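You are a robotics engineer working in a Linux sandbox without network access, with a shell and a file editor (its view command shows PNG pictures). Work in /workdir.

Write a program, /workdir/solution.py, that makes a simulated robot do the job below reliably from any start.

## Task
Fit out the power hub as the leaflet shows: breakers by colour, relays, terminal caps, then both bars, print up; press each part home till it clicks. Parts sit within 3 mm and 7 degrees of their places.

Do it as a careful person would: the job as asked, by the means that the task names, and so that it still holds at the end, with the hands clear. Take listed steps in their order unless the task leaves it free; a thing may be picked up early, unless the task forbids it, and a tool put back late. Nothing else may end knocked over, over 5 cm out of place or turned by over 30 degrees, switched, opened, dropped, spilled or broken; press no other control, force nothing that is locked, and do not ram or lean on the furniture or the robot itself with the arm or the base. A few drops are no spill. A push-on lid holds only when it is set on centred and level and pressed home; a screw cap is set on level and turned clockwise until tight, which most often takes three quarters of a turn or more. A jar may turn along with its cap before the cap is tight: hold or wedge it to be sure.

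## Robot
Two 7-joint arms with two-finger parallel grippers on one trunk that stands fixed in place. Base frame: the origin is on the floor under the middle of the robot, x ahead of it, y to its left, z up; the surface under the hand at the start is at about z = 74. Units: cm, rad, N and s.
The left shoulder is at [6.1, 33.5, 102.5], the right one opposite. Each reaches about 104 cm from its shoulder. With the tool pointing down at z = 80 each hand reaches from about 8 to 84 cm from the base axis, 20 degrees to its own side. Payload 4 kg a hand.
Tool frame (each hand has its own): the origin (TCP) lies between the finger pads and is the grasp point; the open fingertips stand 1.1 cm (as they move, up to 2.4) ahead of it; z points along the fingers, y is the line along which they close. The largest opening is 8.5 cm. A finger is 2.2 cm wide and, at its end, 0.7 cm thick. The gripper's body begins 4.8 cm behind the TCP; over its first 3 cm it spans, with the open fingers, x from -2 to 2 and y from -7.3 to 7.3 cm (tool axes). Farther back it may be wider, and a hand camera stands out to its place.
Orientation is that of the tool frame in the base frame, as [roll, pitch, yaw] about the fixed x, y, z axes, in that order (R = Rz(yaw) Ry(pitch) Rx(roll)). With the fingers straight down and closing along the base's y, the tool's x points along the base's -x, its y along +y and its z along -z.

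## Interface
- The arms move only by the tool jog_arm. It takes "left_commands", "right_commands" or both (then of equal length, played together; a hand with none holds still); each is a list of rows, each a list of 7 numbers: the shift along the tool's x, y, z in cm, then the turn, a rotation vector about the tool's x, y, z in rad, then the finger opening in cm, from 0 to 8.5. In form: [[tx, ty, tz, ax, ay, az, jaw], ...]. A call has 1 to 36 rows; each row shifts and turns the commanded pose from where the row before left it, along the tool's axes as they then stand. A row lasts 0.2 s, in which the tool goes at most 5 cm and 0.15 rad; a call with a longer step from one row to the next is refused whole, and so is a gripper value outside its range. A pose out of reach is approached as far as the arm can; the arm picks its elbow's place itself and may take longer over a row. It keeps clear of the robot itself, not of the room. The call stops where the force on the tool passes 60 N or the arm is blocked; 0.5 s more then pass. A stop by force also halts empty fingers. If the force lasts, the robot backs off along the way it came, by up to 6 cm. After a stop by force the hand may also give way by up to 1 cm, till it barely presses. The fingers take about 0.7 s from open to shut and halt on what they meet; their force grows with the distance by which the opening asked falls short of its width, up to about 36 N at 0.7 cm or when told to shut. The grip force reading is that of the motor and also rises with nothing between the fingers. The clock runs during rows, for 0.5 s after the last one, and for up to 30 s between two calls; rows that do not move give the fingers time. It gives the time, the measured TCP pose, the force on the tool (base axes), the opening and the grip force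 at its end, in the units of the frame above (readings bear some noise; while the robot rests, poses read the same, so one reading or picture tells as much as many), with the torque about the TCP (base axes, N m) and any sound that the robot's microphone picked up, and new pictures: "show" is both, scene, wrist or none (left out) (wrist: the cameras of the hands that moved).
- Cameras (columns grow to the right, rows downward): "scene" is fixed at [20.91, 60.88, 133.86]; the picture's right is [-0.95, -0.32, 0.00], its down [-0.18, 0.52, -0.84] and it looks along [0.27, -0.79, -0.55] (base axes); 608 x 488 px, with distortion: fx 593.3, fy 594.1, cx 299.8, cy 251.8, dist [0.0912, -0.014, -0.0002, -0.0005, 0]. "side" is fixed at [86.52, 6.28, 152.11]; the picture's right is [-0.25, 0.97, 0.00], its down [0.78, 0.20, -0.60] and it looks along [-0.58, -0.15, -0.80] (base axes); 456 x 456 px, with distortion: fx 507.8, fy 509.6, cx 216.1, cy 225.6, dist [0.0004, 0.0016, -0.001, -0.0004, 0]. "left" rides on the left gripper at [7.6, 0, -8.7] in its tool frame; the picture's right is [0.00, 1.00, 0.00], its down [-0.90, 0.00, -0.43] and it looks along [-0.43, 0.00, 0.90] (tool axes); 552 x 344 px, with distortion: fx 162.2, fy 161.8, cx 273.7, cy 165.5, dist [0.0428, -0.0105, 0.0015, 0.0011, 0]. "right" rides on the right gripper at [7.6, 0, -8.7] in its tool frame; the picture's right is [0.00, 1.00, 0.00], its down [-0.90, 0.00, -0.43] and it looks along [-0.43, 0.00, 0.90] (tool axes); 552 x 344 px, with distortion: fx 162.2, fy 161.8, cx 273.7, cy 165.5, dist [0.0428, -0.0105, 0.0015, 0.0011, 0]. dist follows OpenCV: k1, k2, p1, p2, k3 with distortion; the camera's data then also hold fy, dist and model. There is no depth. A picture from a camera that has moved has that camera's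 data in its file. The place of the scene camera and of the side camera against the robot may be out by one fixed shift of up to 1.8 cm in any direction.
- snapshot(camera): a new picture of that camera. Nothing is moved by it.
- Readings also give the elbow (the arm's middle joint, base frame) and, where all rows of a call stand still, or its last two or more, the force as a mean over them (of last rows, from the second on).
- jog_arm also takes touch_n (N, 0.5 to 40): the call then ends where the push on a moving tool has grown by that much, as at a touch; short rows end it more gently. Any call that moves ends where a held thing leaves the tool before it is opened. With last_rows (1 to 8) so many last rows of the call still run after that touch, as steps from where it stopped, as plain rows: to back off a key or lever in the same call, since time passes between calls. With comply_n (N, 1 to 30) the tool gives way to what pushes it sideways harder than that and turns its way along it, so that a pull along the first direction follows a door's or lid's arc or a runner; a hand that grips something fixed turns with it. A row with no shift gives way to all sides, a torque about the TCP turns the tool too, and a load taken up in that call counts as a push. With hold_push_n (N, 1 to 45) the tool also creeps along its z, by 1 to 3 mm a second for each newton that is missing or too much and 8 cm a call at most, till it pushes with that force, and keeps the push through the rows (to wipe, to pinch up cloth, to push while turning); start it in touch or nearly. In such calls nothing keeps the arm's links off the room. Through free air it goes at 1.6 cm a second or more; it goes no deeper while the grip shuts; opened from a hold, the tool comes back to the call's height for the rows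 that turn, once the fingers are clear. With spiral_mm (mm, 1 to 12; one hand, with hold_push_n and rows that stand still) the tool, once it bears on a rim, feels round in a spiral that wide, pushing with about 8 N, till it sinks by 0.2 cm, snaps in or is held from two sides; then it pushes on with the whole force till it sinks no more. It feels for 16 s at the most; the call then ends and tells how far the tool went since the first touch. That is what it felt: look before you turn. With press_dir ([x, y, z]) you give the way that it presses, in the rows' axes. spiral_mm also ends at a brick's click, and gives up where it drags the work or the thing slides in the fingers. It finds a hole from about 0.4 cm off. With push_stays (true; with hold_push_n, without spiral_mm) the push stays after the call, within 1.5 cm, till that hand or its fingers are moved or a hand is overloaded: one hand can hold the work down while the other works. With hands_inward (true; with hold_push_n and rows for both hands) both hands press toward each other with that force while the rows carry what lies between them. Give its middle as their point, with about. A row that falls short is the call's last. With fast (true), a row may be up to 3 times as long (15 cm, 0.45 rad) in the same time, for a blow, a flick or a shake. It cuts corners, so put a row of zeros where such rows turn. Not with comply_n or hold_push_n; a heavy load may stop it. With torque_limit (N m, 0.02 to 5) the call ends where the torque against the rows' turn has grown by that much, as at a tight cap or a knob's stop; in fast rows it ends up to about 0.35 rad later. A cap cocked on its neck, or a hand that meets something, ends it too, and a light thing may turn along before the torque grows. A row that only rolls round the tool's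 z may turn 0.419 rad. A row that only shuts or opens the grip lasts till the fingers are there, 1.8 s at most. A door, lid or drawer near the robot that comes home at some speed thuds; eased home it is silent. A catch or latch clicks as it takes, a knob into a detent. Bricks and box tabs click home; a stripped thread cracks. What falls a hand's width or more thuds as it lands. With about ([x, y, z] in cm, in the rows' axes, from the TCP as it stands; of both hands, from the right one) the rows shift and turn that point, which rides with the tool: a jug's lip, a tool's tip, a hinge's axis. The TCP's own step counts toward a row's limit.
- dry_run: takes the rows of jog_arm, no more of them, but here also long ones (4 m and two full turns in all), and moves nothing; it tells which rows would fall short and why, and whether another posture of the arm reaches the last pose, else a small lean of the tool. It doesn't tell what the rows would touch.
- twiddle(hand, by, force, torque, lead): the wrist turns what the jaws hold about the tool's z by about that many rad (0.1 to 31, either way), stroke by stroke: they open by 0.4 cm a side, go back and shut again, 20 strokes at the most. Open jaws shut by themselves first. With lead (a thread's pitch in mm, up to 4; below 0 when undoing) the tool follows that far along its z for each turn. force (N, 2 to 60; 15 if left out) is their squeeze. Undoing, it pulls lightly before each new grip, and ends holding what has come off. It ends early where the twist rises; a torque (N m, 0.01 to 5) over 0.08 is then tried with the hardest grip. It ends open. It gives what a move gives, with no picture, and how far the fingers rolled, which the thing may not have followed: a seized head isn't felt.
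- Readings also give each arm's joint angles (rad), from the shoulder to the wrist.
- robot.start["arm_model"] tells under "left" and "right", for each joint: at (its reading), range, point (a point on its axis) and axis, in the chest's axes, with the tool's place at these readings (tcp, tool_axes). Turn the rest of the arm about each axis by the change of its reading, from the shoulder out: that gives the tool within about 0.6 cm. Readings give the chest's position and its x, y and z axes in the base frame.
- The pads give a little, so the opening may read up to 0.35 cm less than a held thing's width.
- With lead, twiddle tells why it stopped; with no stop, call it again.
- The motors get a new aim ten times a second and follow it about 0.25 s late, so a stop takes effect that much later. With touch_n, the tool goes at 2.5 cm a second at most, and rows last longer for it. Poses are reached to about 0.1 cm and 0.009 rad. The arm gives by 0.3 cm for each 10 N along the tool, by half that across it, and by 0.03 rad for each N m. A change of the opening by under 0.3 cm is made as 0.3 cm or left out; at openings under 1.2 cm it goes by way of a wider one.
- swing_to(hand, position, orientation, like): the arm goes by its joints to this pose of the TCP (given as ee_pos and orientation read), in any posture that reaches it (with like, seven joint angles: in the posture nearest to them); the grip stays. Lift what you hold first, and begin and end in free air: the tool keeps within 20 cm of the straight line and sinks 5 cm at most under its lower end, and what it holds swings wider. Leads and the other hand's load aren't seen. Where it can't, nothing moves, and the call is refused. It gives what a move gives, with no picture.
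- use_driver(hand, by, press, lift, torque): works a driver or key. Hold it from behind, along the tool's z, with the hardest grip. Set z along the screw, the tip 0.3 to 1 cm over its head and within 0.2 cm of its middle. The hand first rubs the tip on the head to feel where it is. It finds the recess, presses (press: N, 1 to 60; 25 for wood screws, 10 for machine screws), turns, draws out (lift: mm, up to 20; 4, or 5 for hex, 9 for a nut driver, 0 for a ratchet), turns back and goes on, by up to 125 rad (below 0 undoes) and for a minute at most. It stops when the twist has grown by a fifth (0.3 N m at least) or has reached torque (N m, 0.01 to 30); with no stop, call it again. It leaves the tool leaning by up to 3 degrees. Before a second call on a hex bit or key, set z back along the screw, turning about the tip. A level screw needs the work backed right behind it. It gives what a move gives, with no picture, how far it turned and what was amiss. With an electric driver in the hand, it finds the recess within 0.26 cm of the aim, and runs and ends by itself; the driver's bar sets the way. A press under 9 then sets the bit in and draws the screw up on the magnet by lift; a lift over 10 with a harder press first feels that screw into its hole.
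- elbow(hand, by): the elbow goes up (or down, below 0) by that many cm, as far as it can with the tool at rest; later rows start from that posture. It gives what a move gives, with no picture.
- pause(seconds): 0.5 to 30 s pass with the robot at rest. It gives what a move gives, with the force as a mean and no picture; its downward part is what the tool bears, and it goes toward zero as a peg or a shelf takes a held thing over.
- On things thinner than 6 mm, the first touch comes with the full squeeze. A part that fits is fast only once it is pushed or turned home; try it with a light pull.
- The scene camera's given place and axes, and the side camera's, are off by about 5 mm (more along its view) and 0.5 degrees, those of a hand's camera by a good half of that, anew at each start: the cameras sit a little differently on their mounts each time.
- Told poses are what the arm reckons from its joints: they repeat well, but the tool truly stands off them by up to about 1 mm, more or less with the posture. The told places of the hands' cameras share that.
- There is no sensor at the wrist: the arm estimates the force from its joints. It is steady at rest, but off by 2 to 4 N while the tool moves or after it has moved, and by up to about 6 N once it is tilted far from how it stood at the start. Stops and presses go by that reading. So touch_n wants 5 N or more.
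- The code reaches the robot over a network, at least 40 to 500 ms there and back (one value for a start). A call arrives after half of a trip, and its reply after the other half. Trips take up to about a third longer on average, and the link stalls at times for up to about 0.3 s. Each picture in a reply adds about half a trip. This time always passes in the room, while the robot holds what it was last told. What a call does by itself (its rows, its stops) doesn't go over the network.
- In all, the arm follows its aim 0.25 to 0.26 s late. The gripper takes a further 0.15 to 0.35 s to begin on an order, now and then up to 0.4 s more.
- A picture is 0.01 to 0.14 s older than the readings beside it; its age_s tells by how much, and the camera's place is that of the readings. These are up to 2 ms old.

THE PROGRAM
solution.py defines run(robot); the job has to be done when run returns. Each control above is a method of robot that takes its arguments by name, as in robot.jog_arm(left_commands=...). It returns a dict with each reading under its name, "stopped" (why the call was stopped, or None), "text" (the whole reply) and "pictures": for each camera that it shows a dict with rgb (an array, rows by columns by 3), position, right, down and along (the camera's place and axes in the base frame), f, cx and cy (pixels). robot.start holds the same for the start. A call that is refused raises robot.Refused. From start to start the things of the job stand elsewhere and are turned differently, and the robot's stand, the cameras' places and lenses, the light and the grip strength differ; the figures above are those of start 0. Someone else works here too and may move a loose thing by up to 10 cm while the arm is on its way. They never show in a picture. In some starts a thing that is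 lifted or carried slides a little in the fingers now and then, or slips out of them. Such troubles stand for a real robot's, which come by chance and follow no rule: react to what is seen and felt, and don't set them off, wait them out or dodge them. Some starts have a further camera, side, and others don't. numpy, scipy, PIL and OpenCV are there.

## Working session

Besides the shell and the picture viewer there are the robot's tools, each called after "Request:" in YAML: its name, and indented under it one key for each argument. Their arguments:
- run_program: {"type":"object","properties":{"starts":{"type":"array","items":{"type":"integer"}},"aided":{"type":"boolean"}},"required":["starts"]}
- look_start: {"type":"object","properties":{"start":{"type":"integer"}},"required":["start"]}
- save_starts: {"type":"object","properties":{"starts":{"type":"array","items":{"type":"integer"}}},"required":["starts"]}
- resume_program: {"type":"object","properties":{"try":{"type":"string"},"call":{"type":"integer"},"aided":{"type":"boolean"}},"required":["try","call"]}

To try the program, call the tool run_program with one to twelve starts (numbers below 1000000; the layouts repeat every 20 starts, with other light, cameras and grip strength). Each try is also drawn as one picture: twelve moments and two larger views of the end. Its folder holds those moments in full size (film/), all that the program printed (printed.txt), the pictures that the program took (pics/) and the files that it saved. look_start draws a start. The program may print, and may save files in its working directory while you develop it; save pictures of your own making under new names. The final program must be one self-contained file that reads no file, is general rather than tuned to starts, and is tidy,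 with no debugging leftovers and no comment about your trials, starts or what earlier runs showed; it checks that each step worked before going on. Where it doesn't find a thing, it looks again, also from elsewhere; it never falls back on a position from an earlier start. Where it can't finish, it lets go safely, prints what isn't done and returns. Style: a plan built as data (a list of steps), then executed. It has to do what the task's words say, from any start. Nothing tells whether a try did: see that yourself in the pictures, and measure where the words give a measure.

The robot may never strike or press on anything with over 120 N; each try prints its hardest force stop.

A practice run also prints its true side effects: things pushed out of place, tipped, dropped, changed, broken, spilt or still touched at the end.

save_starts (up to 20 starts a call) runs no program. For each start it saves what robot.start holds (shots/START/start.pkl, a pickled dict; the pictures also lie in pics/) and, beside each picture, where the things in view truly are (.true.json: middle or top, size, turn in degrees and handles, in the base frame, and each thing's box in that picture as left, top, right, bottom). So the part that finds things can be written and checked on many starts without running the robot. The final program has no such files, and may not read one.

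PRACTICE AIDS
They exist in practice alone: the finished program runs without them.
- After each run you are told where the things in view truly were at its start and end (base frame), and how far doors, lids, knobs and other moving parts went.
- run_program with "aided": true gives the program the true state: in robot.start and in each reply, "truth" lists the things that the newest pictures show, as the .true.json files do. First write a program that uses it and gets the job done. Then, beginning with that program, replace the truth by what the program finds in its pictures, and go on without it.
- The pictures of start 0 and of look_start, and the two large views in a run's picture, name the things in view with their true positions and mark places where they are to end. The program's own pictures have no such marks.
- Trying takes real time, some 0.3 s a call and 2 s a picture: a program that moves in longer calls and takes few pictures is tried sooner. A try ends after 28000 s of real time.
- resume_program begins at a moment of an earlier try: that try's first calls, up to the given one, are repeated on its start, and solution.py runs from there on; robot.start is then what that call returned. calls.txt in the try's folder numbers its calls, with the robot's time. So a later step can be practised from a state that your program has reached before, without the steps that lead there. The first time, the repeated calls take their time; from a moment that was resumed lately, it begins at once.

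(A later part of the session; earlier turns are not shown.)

Request:
run_program:
  starts: [62,41,57,68]

```text
start 62: the program ran to its end; ended at 1541 s after 554 calls; force stops 0; side effects: none; picture: runs/031_start62/film.png
truly, at the start (base frame, cm): relay middle [54.1, 15.8, 76.5], turned 5.0 degrees; relay middle [54.6, -27.0, 76.5], turned -1.0 degrees; orange breaker middle [44.6, 14.9, 76.4], turned 5.0 degrees; green breaker middle [37.0, -26.7, 76.4], turned -1.0 degrees; orange breaker middle [32.6, 13.9, 76.4], turned 5.0 degrees; yellow breaker middle [45.0, -26.8, 76.4], turned -1.0 degrees; green breaker middle [33.0, -26.6, 76.4], turned -1.0 degrees; yellow breaker middle [36.6, 14.2, 76.4], turned 5.0 degrees; orange breaker middle [49.0, -26.9, 76.4], turned -1.0 degrees; green breaker middle [40.6, 14.6, 76.4], turned 5.0 degrees; orange breaker middle [48.6, 15.3, 76.4], turned 5.0 degrees; yellow breaker middle [41.0, -26.8, 76.4], turned -1.0 degrees; black terminal cap middle [32.6, -19.5, 75.0], turned -44.0 degrees; retaining bar middle [31.5, -3.8, 74.5], turned -62.0 degrees; red terminal cap middle [36.3, 6.2, 75.0], turned -93.0 degrees; retaining bar middle [41.0, -4.2, 74.5], turned -98.0 degrees
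truly, at the end (base frame, cm): relay middle [49.5, 0.2, 77.9], turned 90.0 degrees; relay middle [55.5, 0.2, 77.9], turned -90.0 degrees; orange breaker middle [55.5, -7.4, 77.7], turned -90.0 degrees; green breaker middle [49.5, -14.6, 77.7], turned 91.0 degrees; orange breaker middle [49.5, -9.8, 77.7], turned -90.0 degrees; yellow breaker middle [49.5, -12.2, 77.7], turned 90.0 degrees; green breaker middle [55.5, -9.8, 77.7], turned 89.0 degrees; yellow breaker middle [55.5, -5.0, 77.7], turned -90.0 degrees; orange breaker middle [55.5, -12.2, 77.7], turned 90.0 degrees; green breaker middle [49.5, -7.4, 77.7], turned -90.0 degrees; orange breaker middle [49.5, -5.0, 77.7], turned -90.0 degrees; yellow breaker middle [55.5, -14.6, 77.7], turned 90.0 degrees; black terminal cap middle [49.5, 4.3, 78.2], turned -44.0 degrees; retaining bar middle [29.5, -8.6, 74.5], turned -78.0 degrees; red terminal cap middle [55.5, 4.3, 78.2], turned -1.0 degrees; retaining bar middle [55.5, -9.8, 80.0], turned -90.0 degrees
 red cap at 10.3 cm in the far row: the red part isn't where it was
 white bar at -3.8 cm in the near row: the white part isn't where it was
 white bar at -3.8 cm in the near row: the fingers closed to 1.01 cm instead of 1.6
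 white bar at -3.8 cm in the near row: the part couldn't be turned upright
 white bar at -3.8 cm in the near row: the part couldn't be turned upright
 white bar at -3.8 cm in the near row: the part couldn't be turned upright
 white bar at -3.8 cm in the near row: the part couldn't be turned upright
Not done: fit the white bar at -3.8 cm in the near row; check the bars; take the hands away
 calls 554 clock 1541.2

start 41: the program ran to its end; ended at 1257 s after 481 calls; force stops 0; side effects: none; picture: runs/031_start41/film.png
truly, at the start (base frame, cm): relay middle [56.0, 19.3, 76.5], turned -24.0 degrees; relay middle [55.9, -19.2, 76.5], turned 7.0 degrees; orange breaker middle [47.3, 23.2, 76.4], turned -24.0 degrees; green breaker middle [38.4, -21.2, 76.4], turned 7.0 degrees; orange breaker middle [36.3, 28.1, 76.4], turned -24.0 degrees; yellow breaker middle [46.3, -20.3, 76.4], turned 7.0 degrees; green breaker middle [34.4, -21.7, 76.4], turned 7.0 degrees; yellow breaker middle [40.0, 26.5, 76.4], turned -24.0 degrees; orange breaker middle [50.3, -19.9, 76.4], turned 7.0 degrees; green breaker middle [43.6, 24.8, 76.4], turned -24.0 degrees; orange breaker middle [50.9, 21.6, 76.4], turned -24.0 degrees; yellow breaker middle [42.4, -20.8, 76.4], turned 7.0 degrees; black terminal cap middle [30.1, -5.8, 75.0], turned 31.0 degrees; retaining bar middle [35.2, 0.1, 74.5], turned -98.0 degrees; red terminal cap middle [29.6, 1.0, 75.0], turned -83.0 degrees; retaining bar middle [42.2, -1.3, 74.5], turned -85.0 degrees
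truly, at the end (base frame, cm): relay middle [55.5, 5.2, 77.9], turned -90.0 degrees; relay middle [49.5, 5.2, 77.9], turned -90.0 degrees; orange breaker middle [49.5, 0.0, 77.7], turned -90.0 degrees; green breaker middle [49.5, -9.6, 77.7], turned 90.0 degrees; orange breaker middle [55.5, -2.4, 77.7], turned -89.0 degrees; yellow breaker middle [49.5, -7.2, 77.7], turned 90.0 degrees; green breaker middle [55.5, -4.8, 77.7], turned 89.0 degrees; yellow breaker middle [55.5, 0.0, 77.7], turned -91.0 degrees; orange breaker middle [55.5, -7.2, 77.7], turned 90.0 degrees; green breaker middle [49.5, -2.4, 77.7], turned -90.0 degrees; orange breaker middle [49.5, -4.8, 77.7], turned -90.0 degrees; yellow breaker middle [55.5, -9.6, 77.7], turned 90.0 degrees; black terminal cap middle [49.5, 9.3, 78.2], turned 32.0 degrees; retaining bar middle [55.5, -4.8, 80.0], turned -90.0 degrees; red terminal cap middle [55.5, 9.3, 78.2], turned -83.0 degrees; retaining bar middle [49.5, -4.8, 80.0], turned -90.0 degrees
 red cap at 10.3 cm in the far row: the fingers closed to 0.0 cm instead of 2.2
 white bar at -3.8 cm in the far row: the part couldn't be turned upright
 white bar at -3.8 cm in the far row: the part couldn't be turned upright
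The hub is fitted out.
 calls 481 clock 1256.6

start 57: the program ran to its end; ended at 900 s after 348 calls; force stops 0; side effects: none; picture: runs/031_start57/film.png
truly, at the start (base frame, cm): relay middle [74.6, 20.8, 76.5], turned 11.0 degrees; relay middle [72.8, -26.0, 76.5], turned -1.0 degrees; orange breaker middle [65.2, 18.9, 76.4], turned 11.0 degrees; green breaker middle [55.2, -25.7, 76.4], turned -1.0 degrees; orange breaker middle [53.4, 16.5, 76.4], turned 11.0 degrees; yellow breaker middle [63.2, -25.8, 76.4], turned -1.0 degrees; green breaker middle [51.2, -25.7, 76.4], turned -1.0 degrees; yellow breaker middle [57.3, 17.3, 76.4], turned 11.0 degrees; orange breaker middle [67.2, -25.9, 76.4], turned -1.0 degrees; green breaker middle [61.2, 18.1, 76.4], turned 11.0 degrees; orange breaker middle [69.1, 19.7, 76.4], turned 11.0 degrees; yellow breaker middle [59.2, -25.8, 76.4], turned -1.0 degrees; black terminal cap middle [52.8, -18.4, 75.0], turned -99.0 degrees; retaining bar middle [46.6, -12.3, 74.5], turned -97.0 degrees; red terminal cap middle [55.4, 9.1, 75.0], turned -83.0 degrees; retaining bar middle [56.2, -6.2, 74.5], turned -99.0 degrees
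truly, at the end (base frame, cm): relay middle [70.5, 0.2, 77.9], turned -90.0 degrees; relay middle [64.5, 0.2, 77.9], turned 90.0 degrees; orange breaker middle [64.5, -9.8, 77.7], turned -90.0 degrees; green breaker middle [70.5, -9.8, 77.7], turned 90.0 degrees; orange breaker middle [70.5, -7.4, 77.7], turned 90.0 degrees; yellow breaker middle [64.5, -12.2, 77.7], turned 90.0 degrees; green breaker middle [64.5, -14.6, 77.7], turned 91.0 degrees; yellow breaker middle [70.5, -5.0, 77.7], turned -90.0 degrees; orange breaker middle [70.5, -12.2, 77.7], turned 90.0 degrees; green breaker middle [64.5, -7.4, 77.7], turned -90.0 degrees; orange breaker middle [64.5, -5.0, 77.7], turned -91.0 degrees; yellow breaker middle [70.5, -14.6, 77.7], turned 90.0 degrees; black terminal cap middle [64.5, 4.3, 78.2], turned -97.0 degrees; retaining bar middle [70.5, -9.8, 80.0], turned -90.0 degrees; red terminal cap middle [70.5, 4.3, 78.2], turned -84.0 degrees; retaining bar middle [64.5, -9.8, 80.0], turned -90.0 degrees
 blue relay at 6.2 cm in the far row: the blue part isn't where it was
 blue relay at 6.2 cm in the far row: the blue part can't be gripped where it stands
 blue relay at 6.2 cm in the near row: the blue part can't be gripped
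The hub is fitted out.
 calls 348 clock 900.0

start 68: the program ran to its end; ended at 1191 s after 431 calls; force stops 0; side effects: none; picture: runs/031_start68/film.png
truly, at the start (base frame, cm): relay middle [67.5, 24.9, 76.5], turned 11.0 degrees; relay middle [70.9, -21.2, 76.5], turned 4.0 degrees; orange breaker middle [58.0, 23.1, 76.4], turned 11.0 degrees; green breaker middle [53.4, -22.5, 76.4], turned 4.0 degrees; orange breaker middle [46.3, 20.7, 76.4], turned 11.0 degrees; yellow breaker middle [61.4, -21.9, 76.4], turned 4.0 degrees; green breaker middle [49.4, -22.8, 76.4], turned 4.0 degrees; yellow breaker middle [50.2, 21.5, 76.4], turned 11.0 degrees; orange breaker middle [65.3, -21.6, 76.4], turned 4.0 degrees; green breaker middle [54.1, 22.3, 76.4], turned 11.0 degrees; orange breaker middle [62.0, 23.8, 76.4], turned 11.0 degrees; yellow breaker middle [57.4, -22.2, 76.4], turned 4.0 degrees; black terminal cap middle [54.7, -14.5, 75.0], turned -113.0 degrees; retaining bar middle [50.9, 0.4, 74.5], turned -92.0 degrees; red terminal cap middle [46.6, 6.0, 75.0], turned -19.0 degrees; retaining bar middle [56.0, -2.0, 74.5], turned -86.0 degrees
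truly, at the end (base frame, cm): relay middle [70.5, 5.2, 77.9], turned 90.0 degrees; relay middle [64.6, 5.2, 77.9], turned 90.0 degrees; orange breaker middle [70.5, -2.4, 77.7], turned -90.0 degrees; green breaker middle [64.5, -9.6, 77.7], turned 90.0 degrees; orange breaker middle [64.5, -4.8, 77.7], turned -90.0 degrees; yellow breaker middle [64.5, -7.2, 77.7], turned 90.0 degrees; green breaker middle [70.5, -4.8, 77.7], turned 90.0 degrees; yellow breaker middle [70.5, 0.0, 77.7], turned -90.0 degrees; orange breaker middle [70.5, -7.2, 77.7], turned 90.0 degrees; green breaker middle [64.5, -2.4, 77.7], turned -90.0 degrees; orange breaker middle [64.5, 0.0, 77.7], turned -90.0 degrees; yellow breaker middle [70.5, -9.6, 77.7], turned 90.0 degrees; black terminal cap middle [64.5, 9.3, 78.2], turned -114.0 degrees; retaining bar middle [64.5, -4.8, 80.0], turned -90.0 degrees; red terminal cap middle [70.5, 9.3, 78.2], turned -20.0 degrees; retaining bar middle [70.5, -4.8, 80.0], turned -90.0 degrees
 green breaker at -8.6 cm in the near row: the right arm was stopped: stopped in row 6 (right hand): the held thing left the tool; the commanded pose
 white bar at -3.8 cm in the far row: the part didn't stay where it was put
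The hub is fitted out.
 calls 431 clock 1191.3
```

```bash
cd /workdir && ls runs/031_start62 | head; awk '/== Seat\(colour=.white., u=-3/{f=1} f' runs/031_start62/log.txt | cut -c1-230 | head -120
```

```text
calls.txt
film
film.png
log.pkl
log.txt
pics
printed.txt
solution.py
== Seat(colour='white', u=-3.0, v=-3.8)
  look right 0.10 moved [ 0.06 -1.03  0.  ] -9.3 at [41.12 -5.13 74.5 ] yaw 162.5 rack 0.0
Could not yet fit the white bar at -3.8 cm in the near row: the white part isn't where it was
loose whi:0.58:39.9,-9.9,170 whi:0.24:67.1,25.5,144 whi:0.24:65.0,9.6,6 whi:0.20:64.5,14.8,6
racks [(array([43.5, 14.8, 75. ]), np.float64(-84.8), np.float64(14.1)), (array([ 43.6, -26.9,  75. ]), np.float64(88.9), np.float64(14.1))]
loose whi:0.58:39.9,-9.9,170 whi:0.24:67.1,25.5,144 whi:0.24:65.0,9.6,6 whi:0.20:64.5,14.8,6
racks [(array([43.5, 14.8, 75. ]), np.float64(-84.8), np.float64(14.1)), (array([ 43.6, -26.9,  75. ]), np.float64(88.9), np.float64(14.1))]
== Seat(colour='white', u=-3.0, v=-3.8)
  look right 0.56 moved [-0.21 -0.26  0.  ] 0.1 at [ 39.73 -10.13  74.5 ] yaw 169.8 rack 0.0
  grip gap 1.01 off [-0.   -0.02 -0.02] F [-0.51  0.24  2.13] lean 0.00>0.00 yaw -1.75>-1.57 cost 5.7
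Could not yet fit the white bar at -3.8 cm in the near row: the fingers closed to 1.01 cm instead of 1.6
  spots [ 40. -10.  76.] [(1.7, array([39.6, -9.8]))]
  inspect right 4 at [39.6 -9.8 76.3] score 0.87 [ 39.72 -10.03  74.8 ] tilt 90 foot 74.00 []
== Seat(colour='white', u=-3.0, v=-3.8)
  draw [-2.5  0.4  0. ] 0.10744367777414286 Pose(at=array([38.48886117, -9.80983979, 77.85000146]), yaw=np.float64(-0.1790727962902381), lean=0.0)
  inspect right 4 at [38.  -9.7 74.8] score 0.89 [38.98 -9.98 74.5 ] tilt 0 foot 74.00 []
  look right 0.90 moved [-0.03 -0.07  0.  ] -0.1 at [ 38.96 -10.04  74.5 ] yaw 169.7 rack 0.0
  grip gap 1.6 off [ 0.05 -0.03 -0.  ] F [-1.82  0.1   1.64] lean 0.00>-0.00 yaw -1.75>-1.57 cost 5.7
  gripped 0.87 [ 0.01 -0.01 -0.01] turn [-0.     0.002  0.   ]
  DROPPED at [ 46.1 -10.3  87. ]
Could not yet fit the white bar at -3.8 cm in the near row: DROPPED
  spots [ 46. -10.  76.] [(1.6, array([37.8, -9.2]))]
  inspect right 4 at [37.8 -9.2 76.3] score 0.85 [37.68 -9.12 74.5 ] tilt 180 foot 74.00 []
== Seat(colour='white', u=-3.0, v=-3.8)
  draw [-2.2  1.2  0. ] 0.2880097763159285 Pose(at=array([36.18593075, -8.34550056, 77.25016417]), yaw=np.float64(-0.48001629385988076), lean=0.0)
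    ! 337 stopped in row 17 (right hand): the force on the tool changed by as much as was asked; the commanded pose now lies on the row's line, as far along as the tool got ["stopped in row 17 (right hand): the force on the tool c
  inspect right 4 at [36.1 -8.3 74.5] score 0.90 [37.33 -8.94 74.5 ] tilt 180 foot 74.00 []
  draw [-2.2  1.2  0. ] 0.28842885528722867 Pose(at=array([35.89009216, -8.19136243, 77.25008653]), yaw=np.float64(-0.4807147588120477), lean=0.0)
  inspect right 4 at [35.8 -8.1 74.5] score 0.87 [36.68 -8.66 74.5 ] tilt 180 foot 74.00 []
  draw [ 2.2 -1.2  0. ] 0.30673366004906066 Pose(at=array([38.2079461 , -9.51978564, 77.25011595]), yaw=np.float64(-0.5112227667484344), lean=0.0)
  inspect right 4 at [38.2 -9.5 74.5] score 0.85 [36.37 -8.54 74.5 ] tilt 180 foot 74.00 []
  draw [ 2.2 -1.2  0. ] 0.30765002345642356 Pose(at=array([37.63622142, -9.25574198, 77.25000042]), yaw=np.float64(-0.5127500390940393), lean=0.0)
  inspect right 4 at [37.9 -9.4 74.5] score 0.88 [38.32 -9.64 74.5 ] tilt 180 foot 74.00 []
  draw [ 2.3 -1.   0. ] 0.24210723349302848 Pose(at=array([ 39.74516247, -10.24979117,  77.25009733]), yaw=np.float64(-0.4035120558217141), lean=0.0)
  inspect right 4 at [ 39.9 -10.3  74.5] score 0.82 [38.16 -9.68 74.5 ] tilt 180 foot 74.00 []
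  draw [-2.3  1.   0. ] 0.2359980108383287 Pose(at=array([36.60561297, -9.04032214, 77.25000023]), yaw=np.float64(-0.3933300180638811), lean=0.0)
    ! 377 stopped in row 16 (right hand): the force on the tool changed by as much as was asked; the commanded pose now lies on the row's line, as far along as the tool got ["stopped in row 16 (right hand): the force on the tool c
  inspect right 4 at [36.5 -9.  74.5] score 0.91 [37.98 -9.62 74.5 ] tilt 180 foot 74.00 []
Could not yet fit the white bar at -3.8 cm in the near row: the part couldn't be turned upright
  spots [42.  5. 76.] [(1.3, array([38., -9.]))]
  inspect right 4 at [38.  -9.  76.3] score 0.87 [37.97 -9.62 74.5 ] tilt 180 foot 74.00 []
== Seat(colour='white', u=-3.0, v=-3.8)
  draw [-2.3  1.   0. ] 0.23581209405740264 Pose(at=array([36.47250993, -9.00082115, 77.25004139]), yaw=np.float64(-0.3930201567623377), lean=0.0)
    ! 393 stopped in row 16 (right hand): the force on the tool changed by as much as was asked; the commanded pose now lies on the row's line, as far along as the tool got ["stopped in row 16 (right hand): the force on the tool c
  inspect right 4 at [36.4 -9.  74.5] score 0.90 [37.4  -9.21 74.5 ] tilt 180 foot 74.00 []
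  draw [ 2.4 -0.8  0. ] 0.1939602858392233 Pose(at=array([39.06311485, -9.76932439, 77.25001704]), yaw=np.float64(-0.3232671430653722), lean=0.0)
    ! 401 stopped in row 17 (right hand): the force on the tool changed by as much as was asked; the commanded pose now lies on the row's line, as far along as the tool got ["stopped in row 17 (right hand): the force on the tool c
  inspect right 4 at [39.1 -9.8 74.5] score 0.83 [37.26 -9.16 74.5 ] tilt 180 foot 74.00 []
  draw [-2.4  0.8  0. ] 0.19359893379788096 Pose(at=array([35.88953939, -8.69573943, 77.25007409]), yaw=np.float64(-0.3226648896631349), lean=0.0)
    ! 409 stopped in row 16 (right hand): the force on the tool changed by as much as was asked; the commanded pose now lies on the row's line, as far along as the tool got ["stopped in row 16 (right hand): the force on the tool c
  inspect right 4 at [35.6 -8.6 74.5] score 0.88 [35.09 -8.35 74.5 ] tilt 180 foot 74.00 []
  draw [ 2.5 -0.2  0. ] 0.0429222645944938 Pose(at=array([36.63962958, -8.46529877, 77.25000536]), yaw=np.float64(-0.07153710765748966), lean=0.0)
  inspect right 4 at [36.8 -8.5 74.5] score 0.90 [35.25 -8.36 74.5 ] tilt 180 foot 74.00 []
  draw [-2.5  0.2  0. ] 0.03864058867503939 Pose(at=array([33.56994569, -8.25235334, 77.25000003]), yaw=np.float64(-0.06440098112506565), lean=0.0)
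    ! 425 stopped in row 17 (right hand): the force on the tool changed by as much as was asked; the commanded pose now lies on the row's line, as far along as the tool got ["stopped in row 17 (right hand): the force on the tool c
  inspect right 4 at [33.5 -8.2 74.5] score 0.89 [34.89 -8.34 74.5 ] tilt 180 foot 74.00 []
  draw [ 2.5 -0.2  0. ] 0.03835382163887294 Pose(at=array([36.50509525, -8.43904243, 77.25002321]), yaw=np.float64(-0.06392303606478822), lean=0.0)
  inspect right 4 at [36.6 -8.4 74.5] score 0.89 [35.02 -8.27 74.5 ] tilt 180 foot 74.00 []
Could not yet fit the white bar at -3.8 cm in the near row: the part couldn't be turned upright
  spots [42.  6. 76.] [(1.3, array([35.4, -7.2]))]
  inspect right 4 at [35.4 -7.2 76.3] score 0.89 [35.03 -8.3  74.5 ] tilt 180 foot 74.00 []
== Seat(colour='white', u=-3.0, v=-3.8)
  draw [-2.5  0.2  0. ] 0.03830994761358371 Pose(at=array([33.28292294, -8.18661574, 77.25040445]), yaw=np.float64(-0.06384991268930618), lean=0.0)
  inspect right 4 at [33.3 -8.2 74.5] score 0.87 [34.74 -8.31 74.5 ] tilt 180 foot 74.00 []
  draw [ 2.5 -0.2  0. ] 0.037636966921967586 Pose(at=array([36.18950422, -8.40274102, 77.2500108 ]), yaw=np.float64(-0.06272827820327931), lean=0.0)
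  inspect right 4 at [36.5 -8.4 74.5] score 0.90 [35.94 -8.51 74.5 ] tilt 180 foot 74.00 []
  draw [-2.5  0.1  0. ] 0.01822022979115916 Pose(at=array([34.39248876, -8.46081056, 77.25000719]), yaw=np.float64(-0.030367049651931932), lean=0.0)
    ! 465 stopped in row 17 (right hand): the force on the tool changed by as much as was asked; the commanded pose now lies on the row's line, as far along as the tool got ["stopped in row 17 (right hand): the force on the tool c
  inspect right 4 at [34.2 -8.5 74.5] score 0.87 [35.32 -8.48 74.5 ] tilt 180 foot 74.00 []
  draw [-2.5  0.   0. ] 0.005107881063019893 Pose(at=array([33.64036751, -8.46783342, 77.2500703 ]), yaw=np.float64(-0.008513135105033154), lean=0.0)
  inspect right 4 at [33.6 -8.5 74.5] score 0.88 [35.07 -8.49 74.5 ] tilt 180 foot 74.00 []
  draw [-2.5  0.   0. ] 0.004464776920422065 Pose(at=array([33.45202298, -8.47944711, 77.25000539]), yaw=np.float64(-0.007441294867370107), lean=0.0)
  inspect right 4 at [33.3 -8.5 74.5] score 0.90 [34.31 -8.49 74.5 ] tilt 180 foot 74.00 []
  draw [-2.5 -0.1  0. ] 0.035377036632592375 Pose(at=array([32.55963257, -8.59723853, 77.25000003]), yaw=np.float64(0.05896172772098729), lean=0.0)
  inspect right 4 at [32.6 -8.6 74.5] score 0.90 [33.7  -8.54 74.5 ] tilt 180 foot 74.00 []
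Could not yet fit the white bar at -3.8 cm in the near row: the part couldn't be turned upright
  spots [38.  6. 76.] [(1.3, array([33.8, -7.6])), (0.4, array([ 25.8, -10. ])), (0.4, array([ 25.6, -10. ])), (0.3, array([25.8, 17.6]))]
  inspect right 4 at [33.8 -7.6 76.3] score 0.88 [33.69 -8.52 74.5 ] tilt 180 foot 74.00 []
== Seat(colour='white', u=-3.0, v=-3.8)
  draw [-2.5 -0.1  0. ] 0.03554885381224851 Pose(at=array([32.24273112, -8.60678196, 77.25001102]), yaw=np.float64(0.05924808968708084), lean=0.0)
  inspect right 4 at [31.9 -8.6 74.5] score 0.88 [32.79 -8.63 74.5 ] tilt 180 foot 74.00 []
  draw [-2.5 -0.1  0. ] 0.017737815739661312 Pose(at=array([31.24003461, -8.68062929, 77.2500006 ]), yaw=np.float64(0.029563026232768852), lean=0.0)
  inspect right 4 at [31.  -8.7 74.5] score 0.89 [31.71 -8.55 74.5 ] tilt 180 foot 74.00 []
  draw [-2.5 -0.3  0. ] 0.07361129291410773 Pose(at=array([30.04153152, -8.75970977, 77.25000611]), yaw=np.float64(0.12268548819017955), lean=0.0)
    ! 521 stopped in row 16 (right hand): the force on the tool changed by as much as was asked; the commanded pose now lies on the row's line, as far along as the tool got ["stopped in row 16 (right hand): the force on the tool c
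  inspect right 4 at [30.  -8.8 74.5] score 0.91 [31.18 -8.64 74.5 ] tilt 180 foot 74.00 []
  draw [-2.5 -0.4  0. ] 0.08956262424539192 Pose(at=array([29.57594696, -8.88568685, 77.25000054]), yaw=np.float64(0.14927104040898653), lean=0.0)
  inspect right 4 at [29.4 -8.9 74.5] score 0.90 [31.1  -8.52 74.5 ] tilt 180 foot 74.00 []
  draw [-2.5 -0.4  0. ] 0.08941824461462736 Pose(at=array([29.37197173, -8.77494858, 77.25000042]), yaw=np.float64(0.14903040769104559), lean=0.0)
  inspect right 4 at [29.4 -8.8 74.5] score 0.90 [30.56 -8.55 74.5 ] tilt 180 foot 74.00 []
  draw [-2.5 -0.4  0. ] 0.08843282165632026 Pose(at=array([29.1291479 , -8.76623006, 77.25000221]), yaw=np.float64(0.14738803609386708), lean=0.0)
  inspect right 4 at [28.8 -8.8 74.5] score 0.89 [29.36 -8.67 74.5 ] tilt 180 foot 74.00 []
Could not yet fit the white bar at -3.8 cm in the near row: the part couldn't be turned upright
Not done: fit the white bar at -3.8 cm in the near row; check the bars; take the hands away
```

```bash
cd /workdir && awk '/== Seat\(colour=.white., u=3/{f=1} f' runs/031_start41/log.txt | grep -E "draw|inspect|DROP|Could" | cut -c1-200 | head -60
```

```text
  DROPPED at [48.8 -4.2 87.1]
Could not yet fit the white bar at -3.8 cm in the far row: DROPPED
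  inspect right 4 at [40.4 -1.3 76.3] score 0.69 [40.38 -1.39 75.45] tilt 180 foot 74.95 []
  inspect left 4 at [31.2 11.  74.7] score 0.82 [31.1  10.98 74.5 ] tilt 180 foot 74.00 []
  draw [ 0.  -2.5  0. ] 0.9435871319147264 Pose(at=array([31.1021254 ,  9.42582538, 77.25000006]), yaw=np.float64(1.5726452198578773), lean=0.0)
  inspect left 4 at [31.1  9.2 74.5] score 0.81 [31.18 10.07 74.5 ] tilt 180 foot 74.00 []
  draw [-0.  -2.5  0. ] 0.9380152227313547 Pose(at=array([31.16469285,  8.38621732, 77.2500002 ]), yaw=np.float64(1.563358704552258), lean=0.0)
  inspect left 4 at [31.2  8.3 74.5] score 0.82 [31.13  9.97 74.5 ] tilt 180 foot 74.00 []
  draw [ 0.  -2.5  0. ] 0.9501717939119401 Pose(at=array([31.15423137,  8.34652656, 77.25000069]), yaw=np.float64(1.5836196565198999), lean=0.0)
  inspect left 4 at [31.2  8.2 74.5] score 0.83 [31.09  9.71 74.5 ] tilt 180 foot 74.00 []
  draw [-0.1  2.5  0. ] 0.9580041583716585 Pose(at=array([31.04127426, 11.45862623, 77.25000048]), yaw=np.float64(1.5966735972860975), lean=0.0)
  inspect left 4 at [31.  11.5 74.5] score 0.82 [31.07 10.27 74.5 ] tilt 180 foot 74.00 []
  draw [-0.   2.5  0. ] 0.9447281904971329 Pose(at=array([31.06081443, 11.71665154, 77.25000003]), yaw=np.float64(1.574546984161888), lean=0.0)
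  inspect left 4 at [31.1 12.  74.5] score 0.80 [31.11 12.63 74.5 ] tilt 180 foot 74.00 []
Could not yet fit the white bar at -3.8 cm in the far row: the part couldn't be turned upright
  draw [-0.1 -2.5  0. ] 0.9224246448847444 Pose(at=array([31.05411617, 11.08235503, 77.25      ]), yaw=np.float64(1.5373744081412406), lean=0.0)
  inspect left 4 at [31.  10.9 74.5] score 0.82 [30.94 10.19 74.5 ] tilt 180 foot 74.00 []
  draw [-0.1  2.5  0. ] 0.9558175910050428 Pose(at=array([30.90096894, 11.87107025, 77.25000002]), yaw=np.float64(1.5930293183417379), lean=0.0)
  inspect left 4 at [30.9 11.9 74.5] score 0.75 [30.91 10.61 74.5 ] tilt 180 foot 74.00 []
  draw [0.  2.5 0. ] 0.940443704021328 Pose(at=array([30.91882747, 12.23482864, 77.25      ]), yaw=np.float64(1.56740617336888), lean=0.0)
  inspect left 4 at [30.9 12.4 74.5] score 0.82 [30.99 13.09 74.5 ] tilt 180 foot 74.00 []
  draw [ 0.  -2.5  0. ] 0.9438914836565732 Pose(at=array([30.99026379, 11.34449617, 77.25000061]), yaw=np.float64(1.5731524727609552), lean=0.0)
  inspect left 4 at [31.  11.3 74.5] score 0.76 [30.97 13.08 74.5 ] tilt 180 foot 74.00 []
  draw [ 0.  -2.5  0. ] 0.9501544523504319 Pose(at=array([30.99306547, 11.63212043, 77.25000045]), yaw=np.float64(1.5835907539173864), lean=0.0)
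  inspect left 4 at [31.  11.3 74.5] score 0.76 [30.95 11.72 74.8 ] tilt 90 foot 74.00 []
  draw [ 0.  -2.5  0. ] 0.9461403468871379 Pose(at=array([30.95949439, 10.46810704, 77.85000014]), yaw=np.float64(1.5769005781452297), lean=0.0)
  inspect left 4 at [31.  10.  74.8] score 0.82 [30.93 11.02 74.5 ] tilt 0 foot 74.00 []
Could not yet fit the white bar at -3.8 cm in the far row: the part couldn't be turned upright
  inspect left 4 at [24.7 32.1 76.3] score 0.33 [21.85 34.14 74.85] tilt 180 foot 74.35 []
  inspect left 4 at [24.7 35.3 76.3] score 0.27 [22.22 36.74 80.46] tilt 94 foot 77.42 []
  inspect left 4 at [40.  -0.5 76.3] score 0.85 [40.67 -1.21 74.5 ] tilt 0 foot 74.00 []
  DROPPED at [47.  -6.1 87. ]
Could not yet fit the white bar at -3.8 cm in the near row: DROPPED
  inspect right 4 at [39.2 -4.7 76.3] score 0.84 [39.09 -4.32 74.5 ] tilt 180 foot 74.00 []
  draw [-2.3  0.9  0. ] 0.2185301335608078 Pose(at=array([37.52473989, -3.72310271, 77.25031937]), yaw=np.float64(-0.364216889268013), lean=0.0)
  inspect right 4 at [37.5 -3.7 74.5] score 0.90 [39.34 -4.32 74.5 ] tilt 180 foot 74.00 []
  draw [-2.3  0.9  0. ] 0.21640442582328062 Pose(at=array([37.8247282 , -3.74553193, 77.25000022]), yaw=np.float64(-0.360674043038801), lean=0.0)
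  inspect right 4 at [37.7 -3.7 74.5] score 0.80 [38.42 -3.98 74.8 ] tilt 90 foot 74.00 []
  draw [-2.4  0.8  0. ] 0.20315722001228173 Pose(at=array([37.04913951, -3.49824459, 77.85018185]), yaw=np.float64(-0.3385953666871362), lean=0.0)
  inspect right 4 at [36.8 -3.4 74.8] score 0.88 [37.76 -3.97 74.5 ] tilt 0 foot 74.00 []
```

```bash
cd /workdir && sed -n 1,260p src/d_arm.py
```

```text
# ------------------------------------------------------------------ the arms

TIP = 2.4                               # from the TCP to the ends of the fingers
FINGER_HALF = 1.1
CAMERA = np.array([7.6, 0.0, -8.7])     # in the tool's frame
GAZE = np.array([-0.154, 0.0, 0.988])   # toward the middle of what the camera sees past the fingers
SHOULDER = np.array([6.1, 33.5, 102.5])
WRIST = 31.0                            # from the TCP back to the wrist
REACH = (28.0, 71.5)                    # from the shoulder to the wrist
TWIST = (0.15, 5.3)                     # what the last joint allows, from the arm's own bearing
CRUISE = 87.0                           # height of the TCP at which a held part clears everything
EASY_LEAN = 0.5                         # beyond it, the wrist may meet its limits
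WIDE = 8.5
ELBOW_OUT = (-0.8, 0.45, -0.9, 1.6, 0.4, 1.4, 2.5)     # joint angles; the two arms mirror each other


class Trouble(Exception):
    """A step didn't work."""


class Hopeless(Trouble):
    """A step didn't work, and trying again won't help."""


class Pose(namedtuple("Pose", "at yaw lean")):
    """The tool's pose; yaw counts whole turns, lean tips the fingers ahead about their closing line."""

    @property
    def axes(self):
        c, s = np.cos(self.lean), np.sin(self.lean)
        return spin(self.yaw) @ np.array([(-c, 0, s), (0, 1, 0), (-s, 0, -c)])

    def place(self, points):
        return self.at + np.asarray(points) @ self.axes.T

    def shifted(self, by):
        return self._replace(at=self.at + by)

    def at_height(self, z):
        return self._replace(at=np.r_[self.at[:2], z])


def pose_with(tool_point, place, yaw, lean):
    """The pose that puts a point of the tool at a place."""
    return Pose(place - Pose(np.zeros(3), yaw, lean).place(tool_point), yaw, lean)


@lru_cache
def hand_shape(opening, closed):
    """The hand as balls (x, y, z, radius) in the tool's frame; nothing else may stand between the fingers."""
    profile = ((0, 0.7), (0.5, 0.85), (1.0, 1.03), (1.5, 1.25), (2.0, 1.43), (2.5, 1.52), (3.5, 1.7), (4.3, 2.4))
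    fingers = [(x, side * y, TIP - height, 0) for height, thick in profile for side in (-1, 1)
               for x in np.linspace(-FINGER_HALF, FINGER_HALF, 5)
               for y in np.linspace(max(closed / 2 - 0.3, 0), opening / 2 + thick, 4)]
    knuckles = [(0, side * (opening / 2 + out), TIP - height, radius) for side in (-1, 1)
                for height, out, radius in ((5.2, 1.6, 1.4), (6.2, 2.2, 1.6), (7.2, 2.5, 2.0), (9.0, 1.5, 2.0))]
    camera = [(*(CAMERA + (x, y, 0.3)), 2.0) for x in (-1, 1) for y in (-1.8, 0, 1.8)]
    wrist = [(0, 0, -back, radius) for back, radius in
             ((8.5, 4.2), (10, 4.6), (12, 4.6), (14, 5.2), (16, 6), (18.5, 6), (21, 6), (26, 7.5))]
    return np.array(fingers + knuckles + camera + wrist)


def room_for_hand(pose, opening, closed, boxes):
    balls = hand_shape(round(opening, 1), closed)
    return clearance(pose.place(balls[:, :3]), boxes, balls[:, 3])


class Arm:
    def __init__(self, robot, hand):
        self.robot, self.hand = robot, hand
        self.side = 1 if hand == "left" else -1
        self.shoulder = robot.start["chest position"] + SHOULDER * (1, self.side, 0)
        self.fix, self.white = np.zeros(6), np.ones(3)
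        self.hub = self.deck_pattern = None
        self.reply, self.jaw, self.yaw = robot.start, WIDE, 0.0
        self.heard, self.popped, self.parked = [], False, False
        self.tried, self.blocked = {}, []

    def reading(self, name):
        return np.asarray(self.reply[f"{self.hand}_{name}"], float)

    @property
    def axes(self):
        return Rotation.from_euler("xyz", self.reading("orientation")).as_matrix()

    @property
    def pose(self):
        axes = self.axes
        yaw = self.yaw + wrap(np.arctan2(-axes[0, 1], axes[1, 1]) - self.yaw)
        return Pose(self.reading("ee_pos"), yaw, np.arcsin(axes[:, 2] @ spin(yaw)[:, 0]))

    @property
    def gap(self):
        return float(self.reading("finger_gap"))

    @property
    def force(self):
        return self.reading("mean force" if f"{self.hand}_mean force" in self.reply else "contact_force")

    def reachable(self, pose):
        """The pose with its yaw wound as the wrist can take it, or None if the arm can't get there."""
        wrist = pose.place((0, 0, -WRIST)) - self.shoulder
        reach = np.linalg.norm([wrist, wrist + UP * max(CRUISE - pose.at[2], 0)], axis=1)
        bearing = np.arctan2(wrist[1], wrist[0])
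        twist = (self.side * (pose.yaw - bearing)) % (2 * np.pi)
        if reach.min() < REACH[0] or reach.max() > REACH[1] or not TWIST[0] <= twist <= TWIST[1]:
            return None
        return pose._replace(yaw=bearing + self.side * twist)

    def manages(self, pose):
        """Whether the joints allow a pose that is in reach, and nothing has been met on the way to it."""
        if any(np.abs(np.r_[(pose.at - old.at) / 6, pose.yaw - old.yaw, pose.lean - old.lean]).max() < 0.2
               for old in self.blocked):
            return False
        if abs(pose.lean) < EASY_LEAN + 0.01:
            return True
        key = (*np.round(pose.at / 2), round(pose.yaw, 1), round(pose.lean, 2))
        if key not in self.tried:
            way = self.way_to(pose._replace(lean=1.06 * pose.lean))
            rows = np.array(self.path(way, pace=25.0, turn_pace=0.45)).tolist()
            self.tried[key] = "fall short" not in self.robot.dry_run(**{f"{self.hand}_commands": rows})["text"]
        return self.tried[key]

    def viewpoint(self, target, distance, yaw, gaze, obstacles):
        """A pose in reach from which the camera sees the target, with about this yaw."""
        focus = CAMERA + distance * np.array(gaze)
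        for more in np.arange(0.0, 3.1, 0.3):
            for lean in (0.0, 0.1, -0.1, 0.2, -0.2, 0.3, -0.3, 0.4, -0.4, 0.5):
                pose = self.reachable(pose_with(focus, target, self.side * (yaw + more), lean))
                if pose and pose.at[2] > CRUISE - 2.5 and room_for_hand(pose, self.jaw, 0.0, obstacles) > 1.0:
                    return pose
        return None

    def play(self, rows, **options):
        for first in range(0, len(rows), 36):
            last = first + 36 >= len(rows)
            chunk = [[*map(float, row[:6]), float(min(row[6], WIDE))] for row in rows[first:first + 36]]
            extras = {k: x for k, x in options.items() if last or k != "show"}
            self.reply = self.robot.jog_arm(**{f"{self.hand}_commands": chunk}, **extras)
            sounds = re.findall(r"snap|pop", "".join(re.findall(r"heard:.*", self.reply["text"])))
            self.heard += sounds
            self.popped |= "pop" in sounds
            if self.reply["stopped"]:
                break
        return self.reply["stopped"]

    def still(self, count=1):
        return [[0, 0, 0, 0, 0, 0, self.jaw]] * count

    def step(self, by, pace=4.5):
        """Rows that shift the tool's aim by a vector of the base frame."""
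        count = max(int(np.ceil(np.linalg.norm(by) / pace)), 1)
        return [[*(np.asarray(by) @ self.axes / count), 0, 0, 0, self.jaw]] * count

    def within_reach(self, pose):
        """The pose, shifted level toward or from the shoulder as far as the arm needs."""
        wrist = pose.place((0, 0, -WRIST)) - self.shoulder
        level = np.linalg.norm(wrist[:2])
        least, most = np.sqrt(np.maximum((np.array(REACH) + (-0.6, 0.6)) ** 2 - wrist[2] ** 2, 1.0))
        return pose.shifted(np.r_[wrist[:2] * (np.clip(level, least, most) / level - 1), 0])

    def path(self, poses, pace=4.5, turn_pace=0.135):
        """Rows from where the tool stands through the poses, with a rest at each."""
        start, rows = self.pose, []
        at, axes = start.at, self.axes
        for end in poses:
            shift_by, yaw_by, lean_by = (b - a for a, b in zip(start, end))
            count = int(np.ceil(max(np.linalg.norm(shift_by) / pace, (abs(yaw_by) + abs(lean_by)) / turn_pace, 1)))
            for share in np.arange(1, count + 1) / count:
                ahead = Pose(start.at + share * shift_by, start.yaw + share * yaw_by, start.lean + share * lean_by)
                ahead = self.within_reach(ahead) if share < 1 else ahead
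                way, twist = ahead.at - at, Rotation.from_matrix(axes.T @ ahead.axes).as_rotvec()
                parts = int(max(np.linalg.norm(way) / max(pace, 4.9), np.linalg.norm(twist) / (1.08 * turn_pace))) + 1
                for k in range(parts):
                    turned = axes @ Rotation.from_rotvec(twist * k / parts).as_matrix()
                    rows.append([*(way @ turned / parts), *(twist / parts), self.jaw])
                at, axes = ahead.at, ahead.axes
            rows += self.still()
            start = end
        return rows

    def swing(self, goal):
        """Go to the goal by the joints, into the posture with the elbow up and out."""
        orientation = Rotation.from_matrix(goal.axes).as_euler("xyz")
        self.reply = self.robot.swing_to(hand=self.hand, position=goal.at.tolist(), orientation=orientation.tolist(),
                                         like=list(ELBOW_OUT))
        self.yaw = goal.yaw

    def move(self, *poses, pace=4.5, **options):
        rows, begun = self.path(poses, pace), self.pose.yaw
        stopped = self.play(rows, **options)
        self.yaw = poses[-1].yaw if not stopped else self.yaw_by_wrist(begun)
        return stopped

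    def yaw_by_wrist(self, near):
        """The yaw, with its whole turns, after a move that was cut short."""
        self.yaw = near
        pose = self.pose
        wrist = pose.place((0, 0, -WRIST)) - self.shoulder
        middle = np.arctan2(wrist[1], wrist[0]) + self.side * np.mean(TWIST)
        return middle + wrap(pose.yaw - middle)

    def way_to(self, goal):
        """Poses that lead up, across with the hand nearly upright, and down to the goal."""
        def away_from(end):
            raised = end.at_height(max(end.at[2], CRUISE))
            righted = self.within_reach(raised._replace(lean=np.clip(end.lean, -0.3, 0.3)))
            return [raised] * int(end.at[2] < CRUISE - 0.5) + [righted] * int(abs(end.lean) > EASY_LEAN + 0.05)

        here = self.pose
        turned = abs(goal.yaw - here.yaw) + abs(goal.lean - here.lean)
        if np.linalg.norm((goal.at - here.at)[:2]) < 1.0 and turned < 0.3:
            return [goal]
        return away_from(here) + away_from(goal)[::-1] + [goal]

    def travel(self, goal, **options):
        stopped = self.move(*self.way_to(goal), **options)
        if stopped:
            raise Trouble(f"the {self.hand} arm was stopped: {stopped}")
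        if np.linalg.norm(self.pose.at - goal.at) > 1.5:
            raise Trouble(f"the {self.hand} arm fell short of its goal")

    def settle(self, goal, within=0.05):
        """Take up what the arm still lacks of the goal; it runs a little past each aim."""
        for _ in range(4):
            here = self.pose
            lack = goal.at - here.at
            there = np.abs(lack / (1, 1, 2)).max() < within and abs(goal.yaw - here.yaw) < 0.006
            if there or np.linalg.norm(self.force) > 8.5:
                return
            self.move(goal.shifted(-np.clip(0.55 * lack, -0.045, 0.045)))

    def view(self):
        """The picture that came with the last move, else a new one."""
        pictures = self.reply.get("pictures") or {}
        if self.hand not in pictures:
            pictures = self.robot.snapshot(camera=self.hand)["pictures"]
        return View(pictures[self.hand], self.fix, self.white)


# ------------------------------------------------------------------ choosing a grip

Grip = namedtuple("Grip", "cost arm part pick put goal opening")
Stroke = namedtuple("Stroke", "cost arm pose way")
ROOM_TO_TAKE, ROOM_TO_LET_GO = 1.0, 0.5     # opening beyond the part's width
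LEANS = sorted(np.arange(-22, 14) / 20, key=abs)
LEAN_COST = 6.0


def box_of(part):
    return Box(part.centre, part.axes, np.array(part.kind.size) / 2)


def hub_boxes(hub):
    def box(u, v, half, top):
        return Box(hub.point(u, v, (TABLE + top) / 2), spin(hub.yaw), np.r_[half, (top - TABLE) / 2])

    posts = [box(u, BAR_V + end, (r, r), top) for u in (NEAR, FAR) for end in (-BAR_HOLE, BAR_HOLE)
```

```bash
cd /workdir && sed -n 260,444p src/d_arm.py; sed -n 328,356p src/e_job.py
```

```text
    posts = [box(u, BAR_V + end, (r, r), top) for u in (NEAR, FAR) for end in (-BAR_HOLE, BAR_HOLE)
             for r, top in ((0.55, DECK + 2.3), (0.3, DECK + 3.2))]
    studs = [box(u, STUD_V, (0.5, 0.5), DECK + 1.3) for u in (NEAR, FAR)]
    body = [box(0, 0, HUB_HALF, DECK), box(0, 0, PLATE_HALF, PLATE), box(0, BAR_V, (6.3, 5.9), DECK - 0.4)]
    return posts + studs + body


def surroundings(hub, leaflet_u=10.0, leaflet_yaw=0.0):
    """The table, the leaflet that leans behind the hub, and the bench to either side."""
    level = spin(hub.yaw)
    slant = spin(hub.yaw + leaflet_yaw) @ Rotation.from_euler("y", 0.5).as_matrix()
    return [Box(hub.point(0, 0, TABLE - 5), level, np.array([99, 99, 5])),
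            Box(hub.point(leaflet_u, 0, TABLE) + slant @ (5, 0, 16), slant, np.array([5, 24, 16])),
            Box(hub.point(0, 56, TABLE), level, np.array([40, 8, 12])),
            Box(hub.point(0, -56, TABLE), level, np.array([40, 8, 12]))]


def seated(hub, seat):
    return upright(seat.colour, hub.point(seat.u, seat.v), KIND_OF[seat.colour].home, hub.yaw)


def in_seat(part, home):
    """Whether the part stands in the seat's slits, home or on its way there."""
    square = part.kind is CAP or abs(wrap(part.yaw - home.yaw, np.pi / 2 if part.kind is RELAY else np.pi)) < 0.1
    off, stroke = part.centre - home.centre, part.kind.mouth - part.kind.home
    return square and part.stands and np.abs(off[:2]).max() < 0.35 and -0.3 < off[2] < stroke - 0.2


def could_rest(part, hub, things, room):
    """Whether the part would lie on something, rather than inside the hub, table or leaflet, or in the air."""
    in_hub = (np.abs(hub.local(part.centre)) < HUB_HALF).all() and part.centre[2] < DECK + 0.2
    borne = part.foot < PLATE + 0.3 or clearance(part.bulk(), things) < 0.7
    return borne and not in_hub and part.foot > TABLE - 0.5 and clearance(part.centre[None], room[1:2]) > 0


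def led_in(hub, seat):
    """The part as deep in its seat as it is led, in each way round that fits."""
    kind = KIND_OF[seat.colour]
    return [upright(seat.colour, hub.point(seat.u, seat.v), kind.mouth - kind.enter, hub.yaw + by)
            for by in (AROUND if kind is CAP else (0, np.pi))]


def resting_poses(hub, part, ups, obstacles):
    """The part at the freest places before the hub, turned every way, with one of these of its sides up."""
    poses, (u, v) = [], grid((FOREFIELD[0], 0), (FOREFIELD[1], 12), 3)
    for up in ups:
        for yaw in AROUND:
            turned = Part(part.colour, np.zeros(3), spin(yaw) @ turn_onto(up, UP))
            body = turned.place(np.linspace(-1, 1, 9)[:, None] * (0, part.kind.size[1] / 2, 0))
            for side in (1, -1):
                places = hub.point(u, side * v, TABLE + 0.1 - turned.foot).reshape(-1, 3)
                room, place = max(((clearance(body + place, obstacles), place) for place in places), key=lambda x: x[0])
                if room > 2.5:
                    poses.append(turned._replace(centre=place))
    return poses


def in_hand(part, pose):
    """The part in the tool's frame, once the fingers have centred and squared it."""
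    axes = pose.axes.T @ part.axes
    if part.kind is CAP:
        axes = axes @ spin(np.arctan2(axes[1, 1], axes[1, 0]))
    line = axes[:, np.abs(axes[1]).argmax()]
    axes = turn_onto(line, (0, np.sign(line[1]), 0)) @ axes
    x, _, z = (part.centre - pose.at) @ pose.axes
    return Part(part.colour, np.array([x, axes[1, 2] * part.kind.blades / 2, z]), axes)


def carried(held, pose):
    return Part(held.colour, pose.place(held.centre), pose.axes @ held.axes)


def relative(part, pose):
    return Part(part.colour, (part.centre - pose.at) @ pose.axes, pose.axes.T @ part.axes)


def width_of(held):
    return float(np.add(held.kind.size, (0, 0, held.kind.blades))[np.abs(held.axes[1]).argmax()])


def bite(part, pose):
    """How far the fingertips reach below the part's highest corner."""
    return part.place(part.corners())[:, 2].max() - pose.place((0, 0, TIP))[2] + FINGER_HALF * abs(np.sin(pose.lean))


def pad_area(held):
    """How much of the part's side the finger pads cover."""
    half = np.array(held.kind.size) / 2 * (np.abs(held.axes[1]) < 0.5) * ((1, 0.45, 1) if held.kind is CAP else 1)
    x, _, z = held.place(np.stack(grid((-0.95,) * 3, (0.95,) * 3, 0.19), -1).reshape(-1, 3) * half).T
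    return 4 * half[half > 0].prod() * np.mean((np.abs(x) < FINGER_HALF) & (z < TIP))


def turned_for(held, goal):
    """The yaw and lean that turn the held part as the goal is, or None if the fingers wouldn't be level."""
    axes = goal.axes @ held.axes.T
    yaw = np.arctan2(-axes[0, 1], axes[1, 1])
    lean = np.arctan2(axes[:, 2] @ spin(yaw)[:, 0], -axes[2, 2])
    return (yaw, lean) if abs(axes[2, 1]) < 0.1 and min(LEANS) <= lean <= max(LEANS) else None


def headings(part):
    """The yaws at which level fingers close on two opposite sides of the part."""
    if part.kind is not CAP:
        lines = [line for line in part.axes.T[::2 if part.kind is BAR else 1] if abs(line[2]) < 0.6]
    elif abs(part.axes[2, 2]) < 0.995:
        lines = [np.cross(part.axes[:, 2], UP)]
    else:
        return AROUND
    return [np.arctan2(line[1], line[0]) + way * np.pi / 2 for line in lines for way in (1, -1)]


def picks(part, heading, lean):
    """Poses with the fingers round the part, each with what it costs to hold it so."""
    kind, held = part.kind, in_hand(part, Pose(part.centre, heading, lean))
    ahead, across, _ = spin(heading).T
    by_blades, by_ends = abs(held.axes[1, 2]) > 0.5, kind is BREAKER and abs(held.axes[1, 0]) > 0.5
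    askew = 0.0 if kind is CAP else 1 - np.abs(across @ part.axes).max()
    awkward = 10.0 * by_blades + 6.0 * by_ends + 50 * askew
    if part.axes[2, 2] > 0.9:
        height = kind.size[2] / 2 - kind.bite + FINGER_HALF * abs(held.axes[0, 2])
        for offset in (0, 1.5, -1.5, 3, -3, 4.5, -4.5, 6, -6) if kind is BAR else (0,):
            yield awkward + 0.4 * abs(offset), pose_with((0, 0, TIP), part.place((0, offset, height)), heading, lean)
        return
    middle = (part.centre - held.centre[1] * across) * (1, 1, 0) + (part.foot + FINGER_HALF * abs(np.sin(lean))) * UP
    places = [(0, 0.08)] if by_blades else product((0, 0.45, -0.45, 0.9, -0.9), (0.15, 0.45, 1.0, 1.6, 2.3))
    for offset, height in places:
        pose = pose_with((0, 0, TIP), middle + offset * ahead + height * UP, heading, lean)
        area = pad_area(in_hand(part, pose))
        if area > (1.3 if by_blades else 0.4):
            yield awkward + 5 * ramp(area, 1.6, 0.4), pose


def stance_cost(arm, pose, opening, width, obstacles):
    """How little the arm likes a pose, for tight room, twist and reach; inf if the hand doesn't fit there."""
    span = 14 + 12 * abs(pose.lean)
    near = [box for box in obstacles if np.linalg.norm(box.centre - pose.at) < span + box.half.max()]
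    room = room_for_hand(pose, opening, width, near)
    across = max(-arm.side * pose.at[1], 0)
    return np.inf if room < -0.05 else 5 * ramp(room, 0.7, 0.0) + 0.2 * abs(pose.yaw) + 0.008 * across ** 2


def grips(arm, part, goals, obstacles):
    """For each of the goals to which the arm can bring the part, the best way to do so."""
    best, known = {}, {}

    def cost_at(pose, opening, width):
        key = tuple(np.round([*pose.at, pose.yaw, pose.lean, opening], 2))
        if key not in known:
            known[key] = stance_cost(arm, pose, opening, width, obstacles)
        return known[key]

    def beats(cost, index):
        return cost < (best[index].cost if index in best else np.inf)

    for lean in (lean for lean in LEANS if abs(lean) <= EASY_LEAN or not part.stands):
        for heading in headings(part):
            square = Pose(part.centre, heading, lean)
            held = in_hand(part, square)
            turns = [(index, turned_for(held, goal)) for index, goal in enumerate(goals)]
            turns = [(index, turned, LEAN_COST * (abs(lean) + abs(turned[1]))) for index, turned in turns if turned]
            if not any(beats(leaning, index) for index, _, leaning in turns):
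                continue
            width = width_of(held)
            opening = np.ptp(part.bulk() @ square.axes[:, 1]) + ROOM_TO_TAKE
            for cost, pick in picks(part, heading, lean):
                pick = arm.reachable(pick)
                if not pick:
                    continue
                cost += cost_at(pick, opening, width) + (1.5 if arm.parked else 0.3 * abs(pick.yaw - arm.yaw))
                for index, turned, leaning in turns:
                    put = beats(cost + leaning, index) and arm.reachable(
                        pose_with(in_hand(part, pick).centre, goals[index].centre, *turned))
                    total = cost + leaning + cost_at(put, width + ROOM_TO_LET_GO, width) if put else np.inf
                    if beats(total, index) and arm.manages(pick) and arm.manages(put):
                        best[index] = Grip(total, arm, part, pick, put, goals[index], opening)
    return list(best.values())


def leading_pose(pose, held, goal):
    """The tool's pose near the given one that has the held part upright, with its foot at the goal's."""
    part, kind = carried(held, pose), held.kind
    yaw = pose.yaw + (0.0 if kind is CAP else wrap(goal.yaw - part.yaw, np.pi))
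    lean = pose.lean + np.arcsin(part.axes[:, 2] @ spin(pose.yaw)[:, 0])
    foot = (0, 0, -kind.size[2] / 2 - kind.blades)
    return pose_with(held.place(foot), goal.place(foot), yaw, lean)

    def set_down(self, pose):
        """Lower the held part onto the table under the pose, and let go."""
        pose = pose.shifted((TABLE + 0.05 - carried(self.held, pose).foot) * UP)
        self.carry(pose.shifted(2.0 * UP))
        self.active.move(pose, pace=0.4, touch_n=7)
        self.let_go()

    def put_aside(self):
        """Set the held part down, as it hangs, on free table."""
        arm, part = self.active, carried(self.held, self.active.pose)
        options = []
        for goal in resting_poses(self.hub, part, [part.axes[2]], self.things()):
            turned = turned_for(self.held, goal)
            pose = turned and arm.reachable(pose_with(self.held.centre, goal.centre, *turned))
            if pose:
                cost = stance_cost(arm, pose, arm.gap + ROOM_TO_LET_GO, 0.0, self.things() + self.room[1:])
                options.append((cost + 0.3 * abs(pose.yaw - arm.yaw), pose))
        options.sort(key=lambda option: option[0])
        pose = next((pose for cost, pose in options if cost < np.inf and arm.manages(pose)), None)
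        if pose is None:
            raise Trouble("there is no room to set the part down")
        self.set_down(pose)
        self.balked = False

    def lies_cramped(self, part):
        obstacles = self.room[1:] + self.things(part)
        return clearance(part.bulk(), obstacles) < 4.0 and not plugged_in(part, obstacles)
```

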